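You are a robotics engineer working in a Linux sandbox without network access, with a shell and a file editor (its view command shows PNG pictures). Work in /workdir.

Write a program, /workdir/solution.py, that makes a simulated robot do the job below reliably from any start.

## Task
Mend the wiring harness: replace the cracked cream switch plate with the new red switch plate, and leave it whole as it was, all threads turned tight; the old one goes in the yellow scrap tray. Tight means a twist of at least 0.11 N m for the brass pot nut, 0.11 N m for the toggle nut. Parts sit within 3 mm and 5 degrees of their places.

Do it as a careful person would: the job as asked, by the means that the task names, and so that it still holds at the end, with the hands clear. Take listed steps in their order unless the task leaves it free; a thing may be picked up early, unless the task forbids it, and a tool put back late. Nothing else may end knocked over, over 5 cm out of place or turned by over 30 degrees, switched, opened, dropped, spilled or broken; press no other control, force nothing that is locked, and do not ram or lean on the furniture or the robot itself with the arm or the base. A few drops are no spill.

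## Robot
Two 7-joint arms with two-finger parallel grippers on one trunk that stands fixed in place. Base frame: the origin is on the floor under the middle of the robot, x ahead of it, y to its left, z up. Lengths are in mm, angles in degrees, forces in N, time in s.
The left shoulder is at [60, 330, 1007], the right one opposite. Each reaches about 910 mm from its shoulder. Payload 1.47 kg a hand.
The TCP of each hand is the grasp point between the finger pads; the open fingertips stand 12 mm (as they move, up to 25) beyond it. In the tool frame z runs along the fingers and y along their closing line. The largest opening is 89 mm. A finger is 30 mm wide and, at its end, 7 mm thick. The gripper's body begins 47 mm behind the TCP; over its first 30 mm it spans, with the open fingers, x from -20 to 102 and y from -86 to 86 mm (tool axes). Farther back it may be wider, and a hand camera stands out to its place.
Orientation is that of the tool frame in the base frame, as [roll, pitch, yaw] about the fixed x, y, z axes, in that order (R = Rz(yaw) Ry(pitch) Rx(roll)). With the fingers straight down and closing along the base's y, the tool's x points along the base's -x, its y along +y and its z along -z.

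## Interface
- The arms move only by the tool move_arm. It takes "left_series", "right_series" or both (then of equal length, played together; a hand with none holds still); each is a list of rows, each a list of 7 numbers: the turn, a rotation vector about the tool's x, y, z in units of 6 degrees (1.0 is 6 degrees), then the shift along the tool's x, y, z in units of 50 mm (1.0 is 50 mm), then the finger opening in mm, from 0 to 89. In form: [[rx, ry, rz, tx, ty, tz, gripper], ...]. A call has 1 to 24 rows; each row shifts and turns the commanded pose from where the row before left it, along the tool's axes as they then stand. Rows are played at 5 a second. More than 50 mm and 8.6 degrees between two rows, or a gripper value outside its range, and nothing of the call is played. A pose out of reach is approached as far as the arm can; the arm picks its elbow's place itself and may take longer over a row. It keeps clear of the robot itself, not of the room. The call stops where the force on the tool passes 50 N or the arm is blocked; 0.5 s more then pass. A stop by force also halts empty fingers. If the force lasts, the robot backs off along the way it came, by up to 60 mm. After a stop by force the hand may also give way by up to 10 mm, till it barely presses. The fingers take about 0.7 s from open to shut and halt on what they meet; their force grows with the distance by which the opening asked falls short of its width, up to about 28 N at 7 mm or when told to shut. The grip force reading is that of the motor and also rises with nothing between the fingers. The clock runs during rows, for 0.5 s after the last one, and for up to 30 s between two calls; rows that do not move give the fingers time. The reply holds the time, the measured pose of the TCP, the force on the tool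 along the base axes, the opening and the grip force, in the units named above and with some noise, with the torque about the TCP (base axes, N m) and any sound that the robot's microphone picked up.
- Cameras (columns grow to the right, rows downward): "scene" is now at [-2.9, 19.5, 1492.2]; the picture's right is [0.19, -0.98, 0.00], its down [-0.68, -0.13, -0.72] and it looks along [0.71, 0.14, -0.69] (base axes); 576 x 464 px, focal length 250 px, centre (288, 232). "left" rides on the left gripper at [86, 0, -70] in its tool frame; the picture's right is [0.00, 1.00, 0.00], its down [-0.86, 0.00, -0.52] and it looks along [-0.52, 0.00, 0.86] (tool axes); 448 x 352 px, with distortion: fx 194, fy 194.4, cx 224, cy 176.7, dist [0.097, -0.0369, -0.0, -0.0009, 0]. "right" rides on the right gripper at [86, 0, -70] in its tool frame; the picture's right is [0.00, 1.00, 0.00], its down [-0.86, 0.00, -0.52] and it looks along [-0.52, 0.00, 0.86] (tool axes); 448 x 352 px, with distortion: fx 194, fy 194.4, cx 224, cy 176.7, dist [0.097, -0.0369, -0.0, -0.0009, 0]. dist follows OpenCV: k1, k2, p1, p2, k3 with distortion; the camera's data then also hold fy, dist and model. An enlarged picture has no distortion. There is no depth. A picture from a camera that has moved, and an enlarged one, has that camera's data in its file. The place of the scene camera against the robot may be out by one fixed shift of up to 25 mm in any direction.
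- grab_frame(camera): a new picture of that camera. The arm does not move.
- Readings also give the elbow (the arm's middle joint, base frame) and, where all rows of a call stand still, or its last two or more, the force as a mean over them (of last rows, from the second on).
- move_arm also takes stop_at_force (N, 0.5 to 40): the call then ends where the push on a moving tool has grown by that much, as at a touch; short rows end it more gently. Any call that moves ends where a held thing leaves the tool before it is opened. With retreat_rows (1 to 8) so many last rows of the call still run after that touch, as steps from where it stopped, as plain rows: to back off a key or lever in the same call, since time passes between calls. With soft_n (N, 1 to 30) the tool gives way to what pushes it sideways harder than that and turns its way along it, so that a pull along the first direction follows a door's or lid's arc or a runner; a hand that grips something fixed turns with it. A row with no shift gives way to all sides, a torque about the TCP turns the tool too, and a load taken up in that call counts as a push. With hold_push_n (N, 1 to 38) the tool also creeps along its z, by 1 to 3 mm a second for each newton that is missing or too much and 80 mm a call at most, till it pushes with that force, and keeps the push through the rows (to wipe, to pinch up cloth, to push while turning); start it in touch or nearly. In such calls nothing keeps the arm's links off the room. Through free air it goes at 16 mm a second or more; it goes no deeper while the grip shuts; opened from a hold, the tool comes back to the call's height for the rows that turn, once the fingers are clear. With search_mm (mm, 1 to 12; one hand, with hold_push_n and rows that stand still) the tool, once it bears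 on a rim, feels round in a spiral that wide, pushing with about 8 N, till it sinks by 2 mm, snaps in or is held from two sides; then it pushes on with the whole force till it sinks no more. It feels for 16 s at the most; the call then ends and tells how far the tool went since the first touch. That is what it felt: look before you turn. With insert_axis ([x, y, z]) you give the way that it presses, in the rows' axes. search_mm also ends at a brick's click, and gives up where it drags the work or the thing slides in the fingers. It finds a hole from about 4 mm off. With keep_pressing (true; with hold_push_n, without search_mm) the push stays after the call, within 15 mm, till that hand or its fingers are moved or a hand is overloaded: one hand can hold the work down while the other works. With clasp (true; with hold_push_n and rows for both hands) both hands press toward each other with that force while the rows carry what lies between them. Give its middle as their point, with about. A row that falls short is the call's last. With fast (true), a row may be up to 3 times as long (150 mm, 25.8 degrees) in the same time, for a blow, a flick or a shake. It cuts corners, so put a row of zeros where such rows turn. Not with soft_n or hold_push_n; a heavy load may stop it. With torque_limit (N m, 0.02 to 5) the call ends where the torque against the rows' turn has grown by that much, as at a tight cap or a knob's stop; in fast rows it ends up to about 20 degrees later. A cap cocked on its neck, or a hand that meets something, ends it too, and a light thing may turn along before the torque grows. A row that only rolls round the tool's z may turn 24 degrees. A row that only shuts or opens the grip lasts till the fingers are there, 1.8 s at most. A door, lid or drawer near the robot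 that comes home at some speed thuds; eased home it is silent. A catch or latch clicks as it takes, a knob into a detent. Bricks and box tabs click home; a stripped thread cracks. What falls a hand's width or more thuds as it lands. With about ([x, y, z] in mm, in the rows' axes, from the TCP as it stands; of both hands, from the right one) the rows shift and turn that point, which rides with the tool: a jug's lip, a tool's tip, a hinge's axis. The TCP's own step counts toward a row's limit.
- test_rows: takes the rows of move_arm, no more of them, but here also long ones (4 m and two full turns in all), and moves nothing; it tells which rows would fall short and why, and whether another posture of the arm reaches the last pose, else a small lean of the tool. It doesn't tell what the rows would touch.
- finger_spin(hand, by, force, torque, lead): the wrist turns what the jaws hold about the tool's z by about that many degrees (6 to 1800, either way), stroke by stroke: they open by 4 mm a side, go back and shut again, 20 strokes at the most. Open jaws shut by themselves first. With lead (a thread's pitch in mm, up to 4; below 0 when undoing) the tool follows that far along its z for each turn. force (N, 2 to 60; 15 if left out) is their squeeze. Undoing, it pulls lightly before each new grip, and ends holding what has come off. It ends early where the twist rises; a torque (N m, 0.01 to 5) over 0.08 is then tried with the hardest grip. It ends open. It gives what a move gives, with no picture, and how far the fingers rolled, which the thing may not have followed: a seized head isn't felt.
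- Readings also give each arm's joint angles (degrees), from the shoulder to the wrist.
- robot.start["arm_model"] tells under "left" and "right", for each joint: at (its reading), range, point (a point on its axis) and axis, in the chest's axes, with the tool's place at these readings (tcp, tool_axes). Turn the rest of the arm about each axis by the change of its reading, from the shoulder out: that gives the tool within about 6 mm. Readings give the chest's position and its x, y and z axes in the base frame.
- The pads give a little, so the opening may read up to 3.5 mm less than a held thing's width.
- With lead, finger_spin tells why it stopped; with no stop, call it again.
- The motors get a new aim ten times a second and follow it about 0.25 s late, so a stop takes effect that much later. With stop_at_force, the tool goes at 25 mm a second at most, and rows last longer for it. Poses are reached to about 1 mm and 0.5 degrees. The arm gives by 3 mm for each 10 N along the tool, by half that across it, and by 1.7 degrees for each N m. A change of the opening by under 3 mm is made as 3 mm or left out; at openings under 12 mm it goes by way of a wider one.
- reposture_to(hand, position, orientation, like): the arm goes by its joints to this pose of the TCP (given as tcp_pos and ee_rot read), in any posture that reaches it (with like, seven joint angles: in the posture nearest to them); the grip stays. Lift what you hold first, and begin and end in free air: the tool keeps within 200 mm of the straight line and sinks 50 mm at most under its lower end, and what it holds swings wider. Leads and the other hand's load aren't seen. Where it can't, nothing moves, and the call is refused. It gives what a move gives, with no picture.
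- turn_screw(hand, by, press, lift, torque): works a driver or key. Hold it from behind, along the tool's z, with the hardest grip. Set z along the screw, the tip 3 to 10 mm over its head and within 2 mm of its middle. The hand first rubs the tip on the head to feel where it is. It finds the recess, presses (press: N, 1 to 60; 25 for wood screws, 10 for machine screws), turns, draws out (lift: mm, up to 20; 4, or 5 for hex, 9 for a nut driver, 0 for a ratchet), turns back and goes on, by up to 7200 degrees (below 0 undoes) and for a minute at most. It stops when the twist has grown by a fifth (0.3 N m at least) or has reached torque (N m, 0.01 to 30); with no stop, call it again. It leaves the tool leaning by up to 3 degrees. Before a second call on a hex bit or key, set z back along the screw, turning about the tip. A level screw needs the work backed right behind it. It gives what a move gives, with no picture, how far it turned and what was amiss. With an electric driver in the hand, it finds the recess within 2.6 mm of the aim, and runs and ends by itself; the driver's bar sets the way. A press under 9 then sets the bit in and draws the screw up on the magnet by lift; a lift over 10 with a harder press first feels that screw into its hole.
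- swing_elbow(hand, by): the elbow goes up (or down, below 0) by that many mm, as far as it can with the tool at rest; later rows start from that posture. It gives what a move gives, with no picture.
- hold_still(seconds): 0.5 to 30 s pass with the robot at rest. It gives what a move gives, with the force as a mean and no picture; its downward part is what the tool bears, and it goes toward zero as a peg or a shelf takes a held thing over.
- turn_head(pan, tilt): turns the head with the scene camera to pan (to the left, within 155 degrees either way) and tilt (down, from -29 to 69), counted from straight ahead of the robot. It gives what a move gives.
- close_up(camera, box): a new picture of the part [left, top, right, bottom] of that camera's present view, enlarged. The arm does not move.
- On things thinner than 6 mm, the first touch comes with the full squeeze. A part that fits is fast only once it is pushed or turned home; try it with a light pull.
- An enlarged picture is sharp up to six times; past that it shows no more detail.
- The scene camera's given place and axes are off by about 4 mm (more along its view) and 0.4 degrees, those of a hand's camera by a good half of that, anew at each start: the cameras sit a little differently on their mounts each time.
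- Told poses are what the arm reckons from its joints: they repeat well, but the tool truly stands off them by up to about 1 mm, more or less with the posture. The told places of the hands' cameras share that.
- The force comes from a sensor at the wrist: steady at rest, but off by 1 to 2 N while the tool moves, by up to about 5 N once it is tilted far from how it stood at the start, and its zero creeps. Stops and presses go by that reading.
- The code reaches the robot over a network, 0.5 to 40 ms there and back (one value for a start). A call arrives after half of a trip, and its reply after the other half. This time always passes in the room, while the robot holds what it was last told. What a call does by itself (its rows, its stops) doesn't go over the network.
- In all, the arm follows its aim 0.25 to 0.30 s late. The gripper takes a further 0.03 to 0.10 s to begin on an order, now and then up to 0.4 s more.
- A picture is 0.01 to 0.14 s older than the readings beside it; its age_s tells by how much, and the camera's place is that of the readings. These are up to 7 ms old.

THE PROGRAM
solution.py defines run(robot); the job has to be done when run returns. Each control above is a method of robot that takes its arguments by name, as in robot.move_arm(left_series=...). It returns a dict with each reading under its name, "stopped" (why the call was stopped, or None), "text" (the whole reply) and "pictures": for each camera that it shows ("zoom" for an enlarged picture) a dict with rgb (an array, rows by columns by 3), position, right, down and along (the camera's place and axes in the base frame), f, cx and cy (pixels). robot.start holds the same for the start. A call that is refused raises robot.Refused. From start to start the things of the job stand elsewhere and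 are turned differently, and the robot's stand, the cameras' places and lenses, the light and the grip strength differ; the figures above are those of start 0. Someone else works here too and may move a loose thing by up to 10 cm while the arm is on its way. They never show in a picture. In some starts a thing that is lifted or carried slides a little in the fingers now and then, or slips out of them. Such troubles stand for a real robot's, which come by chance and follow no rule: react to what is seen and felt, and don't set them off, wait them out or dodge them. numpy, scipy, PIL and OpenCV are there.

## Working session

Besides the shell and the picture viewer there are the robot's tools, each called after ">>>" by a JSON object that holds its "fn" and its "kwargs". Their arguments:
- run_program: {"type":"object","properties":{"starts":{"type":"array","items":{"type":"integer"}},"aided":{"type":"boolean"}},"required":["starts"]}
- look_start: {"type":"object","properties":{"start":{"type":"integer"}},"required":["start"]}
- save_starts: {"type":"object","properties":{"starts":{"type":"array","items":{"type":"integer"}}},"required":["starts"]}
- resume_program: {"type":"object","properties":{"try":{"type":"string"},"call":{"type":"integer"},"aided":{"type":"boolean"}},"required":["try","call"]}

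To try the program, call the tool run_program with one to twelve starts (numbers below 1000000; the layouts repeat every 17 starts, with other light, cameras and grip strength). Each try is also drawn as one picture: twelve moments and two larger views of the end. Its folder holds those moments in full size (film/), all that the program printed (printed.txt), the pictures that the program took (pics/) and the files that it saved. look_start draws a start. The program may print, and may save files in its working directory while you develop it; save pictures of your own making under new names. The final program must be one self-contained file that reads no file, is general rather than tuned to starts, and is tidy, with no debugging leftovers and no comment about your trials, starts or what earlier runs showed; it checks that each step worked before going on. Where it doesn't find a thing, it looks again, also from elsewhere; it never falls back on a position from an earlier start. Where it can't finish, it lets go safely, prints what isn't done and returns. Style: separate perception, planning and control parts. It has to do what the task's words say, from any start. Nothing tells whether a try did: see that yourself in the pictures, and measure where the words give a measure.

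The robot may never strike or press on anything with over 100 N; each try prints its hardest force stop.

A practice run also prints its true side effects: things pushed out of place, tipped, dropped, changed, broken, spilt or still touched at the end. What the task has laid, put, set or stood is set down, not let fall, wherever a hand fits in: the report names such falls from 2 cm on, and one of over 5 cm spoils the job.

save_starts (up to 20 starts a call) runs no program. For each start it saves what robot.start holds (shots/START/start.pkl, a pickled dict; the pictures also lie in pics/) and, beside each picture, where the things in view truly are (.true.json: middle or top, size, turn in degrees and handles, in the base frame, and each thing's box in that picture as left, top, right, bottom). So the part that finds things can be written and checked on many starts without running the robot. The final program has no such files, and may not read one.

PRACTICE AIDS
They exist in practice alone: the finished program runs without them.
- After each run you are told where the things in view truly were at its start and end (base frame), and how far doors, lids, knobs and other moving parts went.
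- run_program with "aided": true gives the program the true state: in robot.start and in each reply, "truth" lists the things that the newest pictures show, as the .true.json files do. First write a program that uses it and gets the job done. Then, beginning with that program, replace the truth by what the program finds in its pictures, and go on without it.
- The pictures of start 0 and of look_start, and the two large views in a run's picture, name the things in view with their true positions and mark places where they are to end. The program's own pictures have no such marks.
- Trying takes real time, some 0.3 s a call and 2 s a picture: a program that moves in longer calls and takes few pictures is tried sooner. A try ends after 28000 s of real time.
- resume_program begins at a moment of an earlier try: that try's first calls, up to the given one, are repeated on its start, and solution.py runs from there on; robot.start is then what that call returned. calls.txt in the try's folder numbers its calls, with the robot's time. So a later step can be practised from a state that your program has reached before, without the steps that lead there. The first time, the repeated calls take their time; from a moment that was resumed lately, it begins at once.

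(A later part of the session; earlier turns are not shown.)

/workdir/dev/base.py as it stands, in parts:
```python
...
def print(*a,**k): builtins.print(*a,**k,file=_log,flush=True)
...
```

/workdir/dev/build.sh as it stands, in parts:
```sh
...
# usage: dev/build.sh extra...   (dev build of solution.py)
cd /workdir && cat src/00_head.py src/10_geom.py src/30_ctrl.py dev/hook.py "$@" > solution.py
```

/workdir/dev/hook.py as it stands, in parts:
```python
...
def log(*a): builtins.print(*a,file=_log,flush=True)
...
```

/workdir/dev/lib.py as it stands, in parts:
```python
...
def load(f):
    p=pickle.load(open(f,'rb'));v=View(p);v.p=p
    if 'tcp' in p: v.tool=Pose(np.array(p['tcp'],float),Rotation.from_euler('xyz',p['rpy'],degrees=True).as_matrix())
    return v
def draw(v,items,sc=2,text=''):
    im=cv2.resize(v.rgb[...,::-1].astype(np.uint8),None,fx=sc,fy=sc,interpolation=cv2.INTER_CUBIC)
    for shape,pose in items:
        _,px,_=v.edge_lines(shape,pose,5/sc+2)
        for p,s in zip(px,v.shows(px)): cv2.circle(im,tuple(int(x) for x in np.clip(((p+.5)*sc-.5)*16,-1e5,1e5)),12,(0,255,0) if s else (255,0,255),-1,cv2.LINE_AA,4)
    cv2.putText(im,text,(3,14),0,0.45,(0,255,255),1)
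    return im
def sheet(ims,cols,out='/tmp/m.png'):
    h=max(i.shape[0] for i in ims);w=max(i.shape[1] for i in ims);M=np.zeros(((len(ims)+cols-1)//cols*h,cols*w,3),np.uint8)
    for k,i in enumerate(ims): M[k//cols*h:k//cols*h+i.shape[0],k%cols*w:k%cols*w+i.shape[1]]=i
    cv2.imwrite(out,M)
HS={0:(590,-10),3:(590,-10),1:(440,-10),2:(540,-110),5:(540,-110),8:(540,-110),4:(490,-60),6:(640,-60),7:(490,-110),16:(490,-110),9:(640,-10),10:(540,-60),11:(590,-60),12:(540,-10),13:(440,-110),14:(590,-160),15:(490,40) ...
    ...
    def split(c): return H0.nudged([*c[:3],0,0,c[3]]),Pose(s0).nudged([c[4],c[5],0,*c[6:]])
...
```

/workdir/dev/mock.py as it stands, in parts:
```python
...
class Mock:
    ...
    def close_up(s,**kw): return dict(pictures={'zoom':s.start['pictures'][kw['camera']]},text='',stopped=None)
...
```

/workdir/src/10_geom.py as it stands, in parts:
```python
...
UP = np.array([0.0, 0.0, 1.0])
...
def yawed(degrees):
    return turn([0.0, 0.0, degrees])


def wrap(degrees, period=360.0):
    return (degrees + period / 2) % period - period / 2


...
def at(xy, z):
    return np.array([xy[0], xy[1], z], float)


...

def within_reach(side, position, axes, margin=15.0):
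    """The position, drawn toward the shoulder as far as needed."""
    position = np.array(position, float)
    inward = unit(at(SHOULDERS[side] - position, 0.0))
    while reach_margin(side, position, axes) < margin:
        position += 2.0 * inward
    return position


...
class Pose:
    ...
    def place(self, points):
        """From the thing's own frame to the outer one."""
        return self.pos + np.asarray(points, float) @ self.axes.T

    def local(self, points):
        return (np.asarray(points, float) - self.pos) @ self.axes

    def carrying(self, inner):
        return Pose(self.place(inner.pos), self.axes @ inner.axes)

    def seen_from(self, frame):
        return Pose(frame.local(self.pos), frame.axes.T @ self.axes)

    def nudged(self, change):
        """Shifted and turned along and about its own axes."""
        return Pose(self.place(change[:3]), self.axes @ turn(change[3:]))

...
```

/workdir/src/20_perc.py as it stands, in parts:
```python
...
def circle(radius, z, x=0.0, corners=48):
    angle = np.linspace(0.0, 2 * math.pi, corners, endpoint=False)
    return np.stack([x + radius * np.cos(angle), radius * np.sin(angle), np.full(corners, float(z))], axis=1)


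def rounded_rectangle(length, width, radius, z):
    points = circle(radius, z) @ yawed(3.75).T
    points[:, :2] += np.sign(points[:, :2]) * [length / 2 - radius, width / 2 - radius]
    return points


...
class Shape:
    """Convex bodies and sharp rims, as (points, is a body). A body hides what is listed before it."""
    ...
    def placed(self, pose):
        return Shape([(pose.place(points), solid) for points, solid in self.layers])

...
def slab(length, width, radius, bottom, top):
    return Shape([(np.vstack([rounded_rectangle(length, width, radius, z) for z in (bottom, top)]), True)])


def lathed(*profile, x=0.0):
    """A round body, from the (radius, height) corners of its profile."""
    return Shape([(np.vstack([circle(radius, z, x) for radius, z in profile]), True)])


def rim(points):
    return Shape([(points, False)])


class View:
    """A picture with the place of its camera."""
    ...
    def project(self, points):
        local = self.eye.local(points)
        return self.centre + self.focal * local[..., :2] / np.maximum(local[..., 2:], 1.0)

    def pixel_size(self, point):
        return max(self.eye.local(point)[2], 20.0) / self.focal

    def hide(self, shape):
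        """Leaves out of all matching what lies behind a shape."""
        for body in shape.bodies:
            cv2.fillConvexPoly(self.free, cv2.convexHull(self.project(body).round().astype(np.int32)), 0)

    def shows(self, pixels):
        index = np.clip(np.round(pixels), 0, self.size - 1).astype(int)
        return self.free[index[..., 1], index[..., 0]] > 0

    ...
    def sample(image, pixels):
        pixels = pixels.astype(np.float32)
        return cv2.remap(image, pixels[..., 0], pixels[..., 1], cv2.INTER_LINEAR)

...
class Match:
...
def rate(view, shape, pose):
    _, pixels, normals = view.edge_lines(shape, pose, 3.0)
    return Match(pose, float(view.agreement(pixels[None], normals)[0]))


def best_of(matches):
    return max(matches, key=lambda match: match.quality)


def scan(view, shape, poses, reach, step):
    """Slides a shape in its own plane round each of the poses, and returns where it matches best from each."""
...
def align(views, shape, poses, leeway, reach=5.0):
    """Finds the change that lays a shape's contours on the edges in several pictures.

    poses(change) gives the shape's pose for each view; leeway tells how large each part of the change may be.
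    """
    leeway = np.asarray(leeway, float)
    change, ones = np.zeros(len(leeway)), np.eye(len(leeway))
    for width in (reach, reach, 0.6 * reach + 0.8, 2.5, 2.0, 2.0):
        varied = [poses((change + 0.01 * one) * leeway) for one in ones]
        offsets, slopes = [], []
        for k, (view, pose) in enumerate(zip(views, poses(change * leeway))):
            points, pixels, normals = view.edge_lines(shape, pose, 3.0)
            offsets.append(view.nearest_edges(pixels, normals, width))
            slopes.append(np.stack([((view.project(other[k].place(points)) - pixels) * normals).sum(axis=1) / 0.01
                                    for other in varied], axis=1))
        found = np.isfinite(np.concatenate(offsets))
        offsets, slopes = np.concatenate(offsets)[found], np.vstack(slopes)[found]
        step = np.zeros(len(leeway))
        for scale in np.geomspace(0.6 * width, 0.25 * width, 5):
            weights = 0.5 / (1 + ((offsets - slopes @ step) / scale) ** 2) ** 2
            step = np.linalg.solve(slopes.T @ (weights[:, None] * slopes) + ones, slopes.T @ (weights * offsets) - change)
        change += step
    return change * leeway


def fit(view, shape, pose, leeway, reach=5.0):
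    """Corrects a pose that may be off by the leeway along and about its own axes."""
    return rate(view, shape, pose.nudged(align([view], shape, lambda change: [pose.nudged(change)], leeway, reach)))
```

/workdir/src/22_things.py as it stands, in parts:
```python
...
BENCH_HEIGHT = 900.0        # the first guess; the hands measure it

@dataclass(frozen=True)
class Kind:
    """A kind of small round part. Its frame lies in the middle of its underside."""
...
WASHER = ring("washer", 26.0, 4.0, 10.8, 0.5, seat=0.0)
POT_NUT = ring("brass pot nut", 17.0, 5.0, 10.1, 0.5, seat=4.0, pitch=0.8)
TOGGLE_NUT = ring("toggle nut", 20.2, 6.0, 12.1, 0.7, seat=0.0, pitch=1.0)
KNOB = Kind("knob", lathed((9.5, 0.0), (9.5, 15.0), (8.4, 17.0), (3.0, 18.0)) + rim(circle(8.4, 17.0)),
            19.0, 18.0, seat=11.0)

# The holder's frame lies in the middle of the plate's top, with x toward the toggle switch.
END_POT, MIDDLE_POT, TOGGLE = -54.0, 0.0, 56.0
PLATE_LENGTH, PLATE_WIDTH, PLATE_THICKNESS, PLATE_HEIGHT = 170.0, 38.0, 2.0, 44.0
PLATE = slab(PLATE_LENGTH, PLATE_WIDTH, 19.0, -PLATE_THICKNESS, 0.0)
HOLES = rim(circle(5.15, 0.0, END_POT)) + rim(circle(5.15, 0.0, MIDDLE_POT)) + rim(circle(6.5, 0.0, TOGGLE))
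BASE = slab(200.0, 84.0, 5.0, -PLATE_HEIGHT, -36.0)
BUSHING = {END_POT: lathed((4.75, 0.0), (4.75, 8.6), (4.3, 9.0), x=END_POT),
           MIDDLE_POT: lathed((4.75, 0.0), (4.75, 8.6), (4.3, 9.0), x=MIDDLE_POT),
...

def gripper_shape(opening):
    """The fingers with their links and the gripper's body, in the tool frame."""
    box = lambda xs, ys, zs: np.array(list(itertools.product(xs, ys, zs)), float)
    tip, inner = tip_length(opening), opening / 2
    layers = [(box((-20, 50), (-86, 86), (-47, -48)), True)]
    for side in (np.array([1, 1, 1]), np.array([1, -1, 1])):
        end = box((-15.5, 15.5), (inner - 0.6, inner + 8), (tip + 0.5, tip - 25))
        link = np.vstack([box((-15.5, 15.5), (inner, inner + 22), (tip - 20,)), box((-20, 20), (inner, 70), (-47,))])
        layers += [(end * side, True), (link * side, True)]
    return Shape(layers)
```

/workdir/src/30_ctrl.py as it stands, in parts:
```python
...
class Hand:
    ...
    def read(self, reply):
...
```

```bash
cd /workdir && python3 - <<'EOF'
s=open('src/22_things.py').read()
a=s.index('KNOB = ');b=s.index("# The holder's frame")
s=s[:a]+'''KNOB = Kind("knob", lathed((9.5, 0.0), (9.5, 15.8), (7.8, 18.0)) + rim(circle(7.8, 18.0)), 19.0, 18.0, seat=11.0)

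'''+s[b:]
a=s.index('BUSHING = ');b=s.index('\n\ndef gripper_shape')
s=s[:a]+'''SHAFT = lathed((3.0, 9.0), (3.0, 21.2), (2.2, 22.0)) + rim(circle(2.2, 22.0))
LEVER = lathed((2.6, 13.5), (4.0, 22.8), (2.5, 26.0))
TRAY_FLOOR, REST_HEIGHT = 4.0, 17.0
TRAY = slab(208.0, 84.0, 8.0, 0.0, 24.0) + rim(rounded_rectangle(202.0, 78.0, 6.0, 24.0))


@dataclass(frozen=True)
class Post:
    """A threaded bushing on the holder, with the shaft or lever that stands out of it."""
    x: float
    radius: float
    thread_top: float
    stem: Shape
    top: float

    @property
    def frame(self):
        return Pose(np.array([self.x, 0.0, 0.0]))

    def shape(self, kinds):
        """How the post looks with these kinds of parts on it, in the holder's frame."""
        shape, covered = Shape(), 0.0
        for kind in sorted(kinds, key=lambda kind: kind.seat):
            shape += kind.shape.placed(Pose(kind.seat * UP))
            covered = kind.seat + kind.height
        if covered < self.thread_top:
            shape += lathed((self.radius, covered), (self.radius, self.thread_top - 0.2))
        return (shape + self.stem if covered < self.top else shape).placed(self.frame)


END_POT, MIDDLE_POT = Post(-54.0, 4.75, 9.0, SHAFT, 22.0), Post(0.0, 4.75, 9.0, SHAFT, 22.0)
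TOGGLE = Post(56.0, 5.85, 6.0, LEVER, 26.0)
POSTS = (END_POT, MIDDLE_POT, TOGGLE)
BORED_PLATE = sum((rim(circle(post.radius + 0.5, 0.0, post.x)) for post in POSTS), PLATE)
'''+s[b:]
s=s.replace("END_POT, MIDDLE_POT, TOGGLE = -54.0, 0.0, 56.0\n","")
s=s.replace("HOLES = rim(circle(5.15, 0.0, END_POT)) + rim(circle(5.15, 0.0, MIDDLE_POT)) + rim(circle(6.5, 0.0, TOGGLE))\n","")
s=s.replace("@dataclass(frozen=True)","@dataclass(eq=False)")
open('src/22_things.py','w').write(s)
s=open('src/20_perc.py').read()
s=s.replace('''def lathed(*profile, x=0.0):''','def lathed(*profile):').replace("circle(radius, z, x) for radius, z in profile","circle(radius, z) for radius, z in profile")
s+='''

def search(view, shape, poses, reach, step, leeway):
    """The best match within reach of any of the poses."""
    count = math.ceil(reach / (12 * step))
    ticks = (2 * np.arange(count) + 1 - count) * reach / count
    tiles = [pose.nudged([x, y, 0, 0, 0, 0]) for pose in poses for x in ticks for y in ticks]
    rough = sorted(scan(view, shape, tiles, reach / count, step), key=lambda match: -match.quality)[:4]
    pixels = float(np.clip(1.5 * step / view.pixel_size(poses[0].pos), 4.0, 10.0))
    return best_of(fit(view, shape, match.pose, leeway, pixels) for match in rough
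                   if match.quality >= rough[0].quality - 0.15)
'''
open('src/20_perc.py','w').write(s)
s=open('src/10_geom.py').read()
s=s.replace('''    def nudged(self, change):''','''    def inverse(self):
        return Pose(np.zeros(3)).seen_from(self)

    def raised(self, height):
        return Pose(self.pos + height * UP, self.axes)

    def turned(self, degrees):
        return Pose(self.pos, self.axes @ yawed(degrees))

    def nudged(self, change):''').replace("\n\n\n\ndef within_reach","\n\n\ndef within_reach")
open('src/10_geom.py','w').write(s)
EOF
cat > src/24_cams.py <<'EOF'


# ======================================================================================================
# Perception: the cameras
# ======================================================================================================

class BenchMap:
    """A picture of the head's camera laid out on the bench, with its colours counted from the bench's grey."""

    CELL = 3.0

    def __init__(self, view):
        self.view = view
        xs, ys = np.arange(280.0, 960.0, self.CELL), np.arange(-600.0, 600.0, self.CELL)
        self.points = np.dstack([*np.meshgrid(xs, ys, indexing="ij"), np.full((len(xs), len(ys)), BENCH_HEIGHT + 5)])
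        pixels = view.project(self.points)
        self.seen = view.shows(pixels)
        red, green, blue = np.moveaxis(np.log(view.sample(cv2.GaussianBlur(view.rgb, None, 0.7), pixels) + 4), 2, 0)
        colours = np.dstack([red - green, blue - green, green])
        dark = colours[self.seen & (green <= np.median(green[self.seen]))]
        grey = np.median(dark, axis=0)
        for _ in range(8):
            grey = np.average(dark, axis=0, weights=np.exp(-(((dark - grey) / [0.1, 0.1, 0.3]) ** 2).sum(axis=1)))
        self.red, self.blue, self.light = np.moveaxis(colours - grey, 2, 0)

    def patches(self, mask, length, width, height):
        """The best few poses of oblongs of this size in a mask, at a height over the bench."""
        ticks = self.CELL * np.arange(-45, 46)
        cells = np.dstack([*np.meshgrid(ticks, ticks, indexing="ij"), np.zeros((91, 91))])
        yaws, scores = np.arange(0.0, 180.0, 6.0), []
        for yaw in yaws:
            outside = (np.abs(cells @ yawed(yaw))[..., :2] - [length / 2, width / 2]).max(axis=2)
            inside, band = outside < 0, (outside > 5) & (outside < 20)
            kernel = inside / inside.sum() - band / band.sum()
            scores.append(cv2.filter2D((mask & self.seen).astype(np.float32), -1, kernel, borderType=cv2.BORDER_CONSTANT))
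        score, yaw = np.max(scores, axis=0), yaws[np.argmax(scores, axis=0)]
        peaks = np.argwhere((score == ndimage.maximum_filter(score, 25)) & (score > max(0.15, 0.5 * score.max())))
        poses, eye = [], self.view.eye.pos
        for cell in sorted(map(tuple, peaks), key=lambda cell: -score[cell])[:3]:
            ray = self.points[cell] - eye
            poses.append(Pose(eye + ray * (BENCH_HEIGHT + height - eye[2]) / ray[2], yawed(yaw[cell])))
        return poses

    def find(self, shape, poses):
        turned = [pose.turned(end + yaw) for pose in poses for end in (0, 180) for yaw in (-3, 3)]
        match = turned and search(self.view, shape, turned, 18.0, 2.0, [4, 4, 8, 0, 0, 3])
        return match.pose if match and match.quality > 0.4 else None

    def holder(self, shape):
        blue = (self.red < -0.11) & (self.blue > 0.03) & (self.light > 0.1)
        return self.find(shape, [pose.raised(36.0) for pose in self.patches(blue, 200.0, 84.0, 8.0)])

    def new_plate(self):
        red = (self.red > 0.55) & (self.blue > -0.35)
        return self.find(PLATE, self.patches(red, PLATE_LENGTH - 6, PLATE_WIDTH - 4, REST_HEIGHT)[:1])

    def tray(self):
        yellow = (self.blue < -0.6) & (np.abs(self.red) < 0.45) & (self.light > 0.6)
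        return self.find(TRAY, [pose.raised(-12.0) for pose in self.patches(yellow, 208.0, 84.0, 12.0)[:1]])

    def bare_spots(self, holder):
        """Points of bare bench round the holder, and how much room there is round each."""
        plain = self.seen & (np.hypot(self.red, self.blue) < 0.15) & (np.abs(self.light) < 0.45)
        areas, _ = ndimage.label(ndimage.binary_opening(plain))
        near = np.abs(holder.local(self.points)[..., :2] / [115.0, 57.0]).max(axis=2) < 1
        bare = np.isin(areas, areas[near & (areas > 0)])
        room = self.CELL * ndimage.distance_transform_edt(np.pad(bare, 1))[1:-1, 1:-1]
        return self.points[room > 15], room[room > 15]


class HandCamera:
    """Takes enlarged pictures with a hand's camera, and corrects them for how it sits on its mount."""

    def __init__(self, robot, side, tool):
        self.robot, self.side = robot, side
        self.frame = View(robot.grab_frame(camera=side)["pictures"][side])
        self.told_mount = self.mount = self.frame.eye.seen_from(tool)
        self.calibrated = False

    def look(self, tool, opening, points):
        """A picture that just holds the points, with the gripper left out."""
        self.frame.eye = tool.carrying(self.mount)
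        size, pixels = self.frame.size, self.frame.project(points)
        low, high = np.clip(pixels.min(axis=0) - 4, 0, size), np.clip(pixels.max(axis=0) + 4, 0, size)
        half = size / 2 * np.clip(((high - low) / size).max(), 1 / 6, 1.0)
        middle = np.clip((low + high) / 2, half, size - half)
        box = [float(v) for v in np.clip(np.concatenate([middle - half, middle + half]), 0, np.tile(size, 2))]
        view = View(self.robot.close_up(camera=self.side, box=box)["pictures"]["zoom"])
        view.tool = view.eye.carrying(self.told_mount.inverse())
        view.eye = view.tool.carrying(self.mount)
        view.hide(gripper_shape(opening).placed(view.tool))
        return view

    def calibrate(self, sightings, shape):
        """From pictures of a level thing taken half a turn apart: corrects the mount and gives the thing's pose."""
        views = [view for view, _ in sightings]
        level = Pose(np.mean([pose.pos for _, pose in sightings], axis=0), yawed(sightings[0][1].yaw))
        shift = Pose(np.mean([(pose.pos - level.pos) @ view.tool.axes for view, pose in sightings], axis=0) * [1, 1, 0])

        def unknowns(change):
            return level.nudged([*change[:3], 0, 0, change[3]]), shift.nudged([*change[4:6], 0, *change[6:], 0])

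        def poses(change):
            thing, error = unknowns(change)
            return [view.tool.carrying(error).carrying(thing.seen_from(view.tool)) for view in views]

        thing, error = unknowns(align(views, shape, poses, [3, 3, 3, 1, 3, 3, 0.2, 0.2], 4.0))
        self.mount, self.calibrated = self.mount.seen_from(error), True
        return thing

    def correct_height(self, seen, felt):
        self.mount = Pose(self.mount.pos + (seen - felt) * UP, self.mount.axes)


def surroundings(shape, pose, margin):
    """Points round a thing, for a picture with a margin."""
    corners = pose.place(shape.corners[::4])
    return np.vstack([corners + [x, y, 0.0] for x in (-margin, margin) for y in (-margin, margin)])


def held_pose(view, shape, expected, width):
    """Where a part lies in the fingers, in the tool frame. It can have slid and turned between the pads."""
    start = view.tool.carrying(expected)
    starts = [start.nudged([0, 0, z, 0, tilt, 0]) for z in (0, -3, 3) for tilt in (0, -12, 12, -24, 24)]
    free = search(view, shape, starts, 8.0, 0.7, [2, 0.7, 2, 0.7, 6, 0.0 if width < PLATE_WIDTH else 0.7])
    change = free.pose.seen_from(start)
    if width < PLATE_WIDTH and change.tilt < 4.5 and abs(change.pos[2]) < 1.5:
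        free = fit(view, shape, start.nudged([*change.pos[:2], 0, 0, 0, 0]), [1, 1, 0.1, 0, 0, 0], 8.0)
    return Match(free.pose.seen_from(view.tool), free.quality)
EOF
cat > /tmp/z.py <<'EOF'
exec(open('/workdir/dev/lib.py').read())
FULL=BASE+PLATE+END_POT.shape([WASHER,POT_NUT,KNOB])+MIDDLE_POT.shape([WASHER,POT_NUT,KNOB])+TOGGLE.shape([TOGGLE_NUT])
ims=[]
for d in sorted(glob.glob('runs/021_start*')):
    v=load(sorted(glob.glob(d+'/p*.pkl'))[0]);s=int(d.split('start')[1]);T={t['name']:t for t in v.p['truth']}
    t=time.time();B=BenchMap(v);h,r,y=B.holder(FULL),B.new_plate(),B.tray();pts,room=B.bare_spots(h)
    e=h.pos-at(HS[s],944)
    print(s,round(time.time()-t,1),'H',e,round(h.yaw,1),round(rate(v,FULL,h).quality,2),round(rate(v,FULL,h.turned(180)).quality,2),'R',r.pos-T['new red switch plate']['centre']-e,round(wrap(r.yaw-T['new red switch plate']['yaw'],180),1),round(rate(v,PLATE,r).quality,2),'T',y.pos-at(T['scrap']['top'],900)-e,round(y.yaw),round(rate(v,TRAY,y).quality,2))
    im=draw(v,[(FULL,h),(PLATE,r),(TRAY,y)],1.5)
    for p,k in zip(v.project(pts[::5]),room[::5]): cv2.circle(im,tuple(int(x*1.5) for x in p),0,(255,255,0) if k>35 else (0,0,255))
    ims.append(im[100:500,100:700])
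sheet(ims,3)
EOF
sed -i '/^def standing/d' dev/lib.py; python3 /tmp/z.py
```

```text
Traceback (most recent call last):
  File "/tmp/z.py", line 6, in <module>
    t=time.time();B=BenchMap(v);h,r,y=B.holder(FULL),B.new_plate(),B.tray();pts,room=B.bare_spots(h)
                                                                                     ~~~~~~~~~~~~^^^
  File "<string>", line 65, in bare_spots
AttributeError: 'NoneType' object has no attribute 'local'
```

View /tmp/m.png

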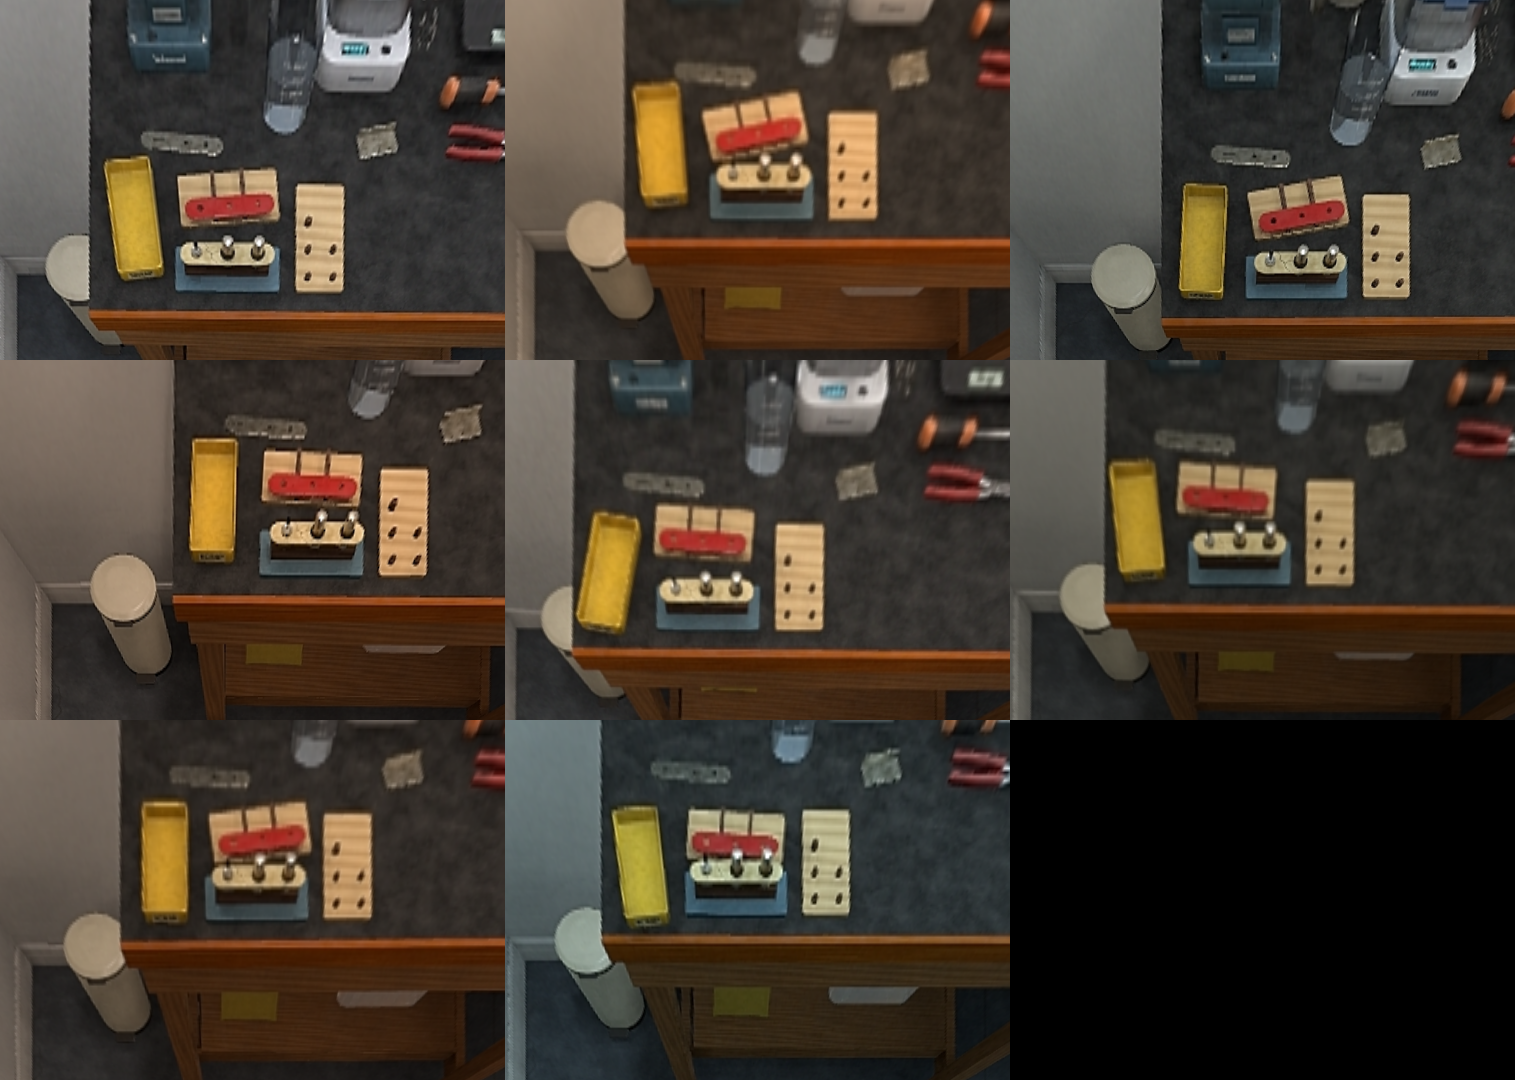

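```bash
cd /workdir && cat > /tmp/z2.py <<'EOF'
exec(open('/workdir/dev/lib.py').read())
FULL=BASE+PLATE+END_POT.shape([WASHER,POT_NUT,KNOB])+MIDDLE_POT.shape([WASHER,POT_NUT,KNOB])+TOGGLE.shape([TOGGLE_NUT])
for d in sorted(glob.glob('runs/021_start*')):
    v=load(sorted(glob.glob(d+'/p*.pkl'))[0]);s=int(d.split('start')[1])
    B=BenchMap(v);blue = (B.red < -0.11) & (B.blue > 0.03) & (B.light > 0.1)
    out=[]
    for p in B.patches(blue,200,84,8):
        m=search(v,BASE+PLATE,[p.raised(36).turned(y) for y in(-3,3)],18,2,[4,4,8,0,0,3]);out.append(f'{p.pos[:2]-HS[s]} {p.yaw:.0f} -> {m.pose.pos-at(HS[s],944)} {m.pose.yaw:.0f} q{m.quality:.2f}')
    print(s,' | '.join(out))
EOF
python3 /tmp/z2.py
```

```text
1 [471.29 120.43] 90 -> [480.59 138.22   1.33] 87 q0.39 | [471.29 123.42] 90 -> [480.5  136.35   1.24] 87 q0.38 | [471.29 126.4 ] 90 -> [480.29 138.46   1.81] 87 q0.39
11 [ 7.91 -2.68] 90 -> [16.13 -3.68  1.65] 88 q0.88
13 [435.48 118.95] 90 -> [437.57 121.09   1.44] 93 q0.40 | [ 2.71 -9.39] 90 -> [  4.98 -11.29  -0.06] 91 q0.84
14 [ 16.86 -10.12] 90 -> [ 22.34 -12.45   0.68] 89 q0.86
15 [6.43 4.77] 90 -> [14.83  2.91  0.77] 88 q0.85 | [424.28 100.28] 90 -> [407.08 111.72   2.19] 87 q0.24 | [424.28 103.26] 90 -> [410.06 109.74  -0.24] 93 q0.25
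3 [-4.03  1.05] 90 -> [ 3.    2.2  -0.48] 89 q0.86
6 [-3.29 -2.68] 90 -> [ 2.92 -0.59  1.66] 93 q0.80
9 [ 5.66 -1.94] 90 -> [13.35 -1.51 -0.3 ] 88 q0.83
```

```bash
cd /workdir && python3 - <<'EOF'
s=open('src/24_cams.py').read()
a=s.index("        peaks = np.argwhere");b=s.index("        return poses\n")
s=s[:a]+'''        poses, eye = [], self.view.eye.pos
        while len(poses) < 4 and score.max() > 0.12:
            cell = np.unravel_index(score.argmax(), score.shape)
            ray = self.points[cell] - eye
            poses.append(Pose(eye + ray * (BENCH_HEIGHT + height - eye[2]) / ray[2], yawed(yaw[cell])))
            score[np.linalg.norm(self.points - self.points[cell], axis=2) < length / 2] = 0.0
'''+s[b:]
s=s.replace("match.quality > 0.4 else","match.quality > 0.5 else")
open('src/24_cams.py','w').write(s)
EOF
python3 /tmp/z.py
```

```text
1 0.9 H [17.84  5.72  2.71] 90.4 0.62 0.51 R [ 5.18  1.23 -0.27] -1.3 0.87 T [3.41 5.73 4.76] 7 0.86
11 0.9 H [12.   -1.8   1.14] 91.1 0.61 0.56 R [ 2.86 -0.05  1.39] 2.2 0.83 T [0.84 5.1  3.93] 4 0.91
13 1.0 H [  3.12 -10.51   1.22] 90.2 0.66 0.54 R [ 2.39 -0.78 -1.01] 2.1 0.86 T [-0.04  0.03  0.97] -3 0.9
14 0.9 H [16.58 -9.68  3.71] 89.1 0.59 0.51 R [ 9.33 -0.83 -2.06] 3.9 0.86 T [4.81 2.87 3.22] 178 0.88
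15 1.0 H [10.98  3.88  2.41] 90.3 0.57 0.5 R [ 4.23  0.24 -1.06] -0.6 0.85 T [3.45 4.98 1.65] -10 0.85
3 0.9 H [-1.77  1.92  1.72] 91.0 0.56 0.5 R [2.43 0.05 0.36] 0.2 0.88 T [4.6  3.34 0.63] -174 0.89
6 1.3 H [-1.55 -1.26  1.14] 92.6 0.57 0.46 R [3.6  0.58 0.61] 1.5 0.81 T [-1.62  2.98  4.81] -180 0.9
9 1.3 H [ 7.98 -1.42  1.16] 91.1 0.56 0.5 R [-0.66  0.82  3.16] 0.2 0.71 T [0.62 1.97 3.1 ] -173 0.91
```

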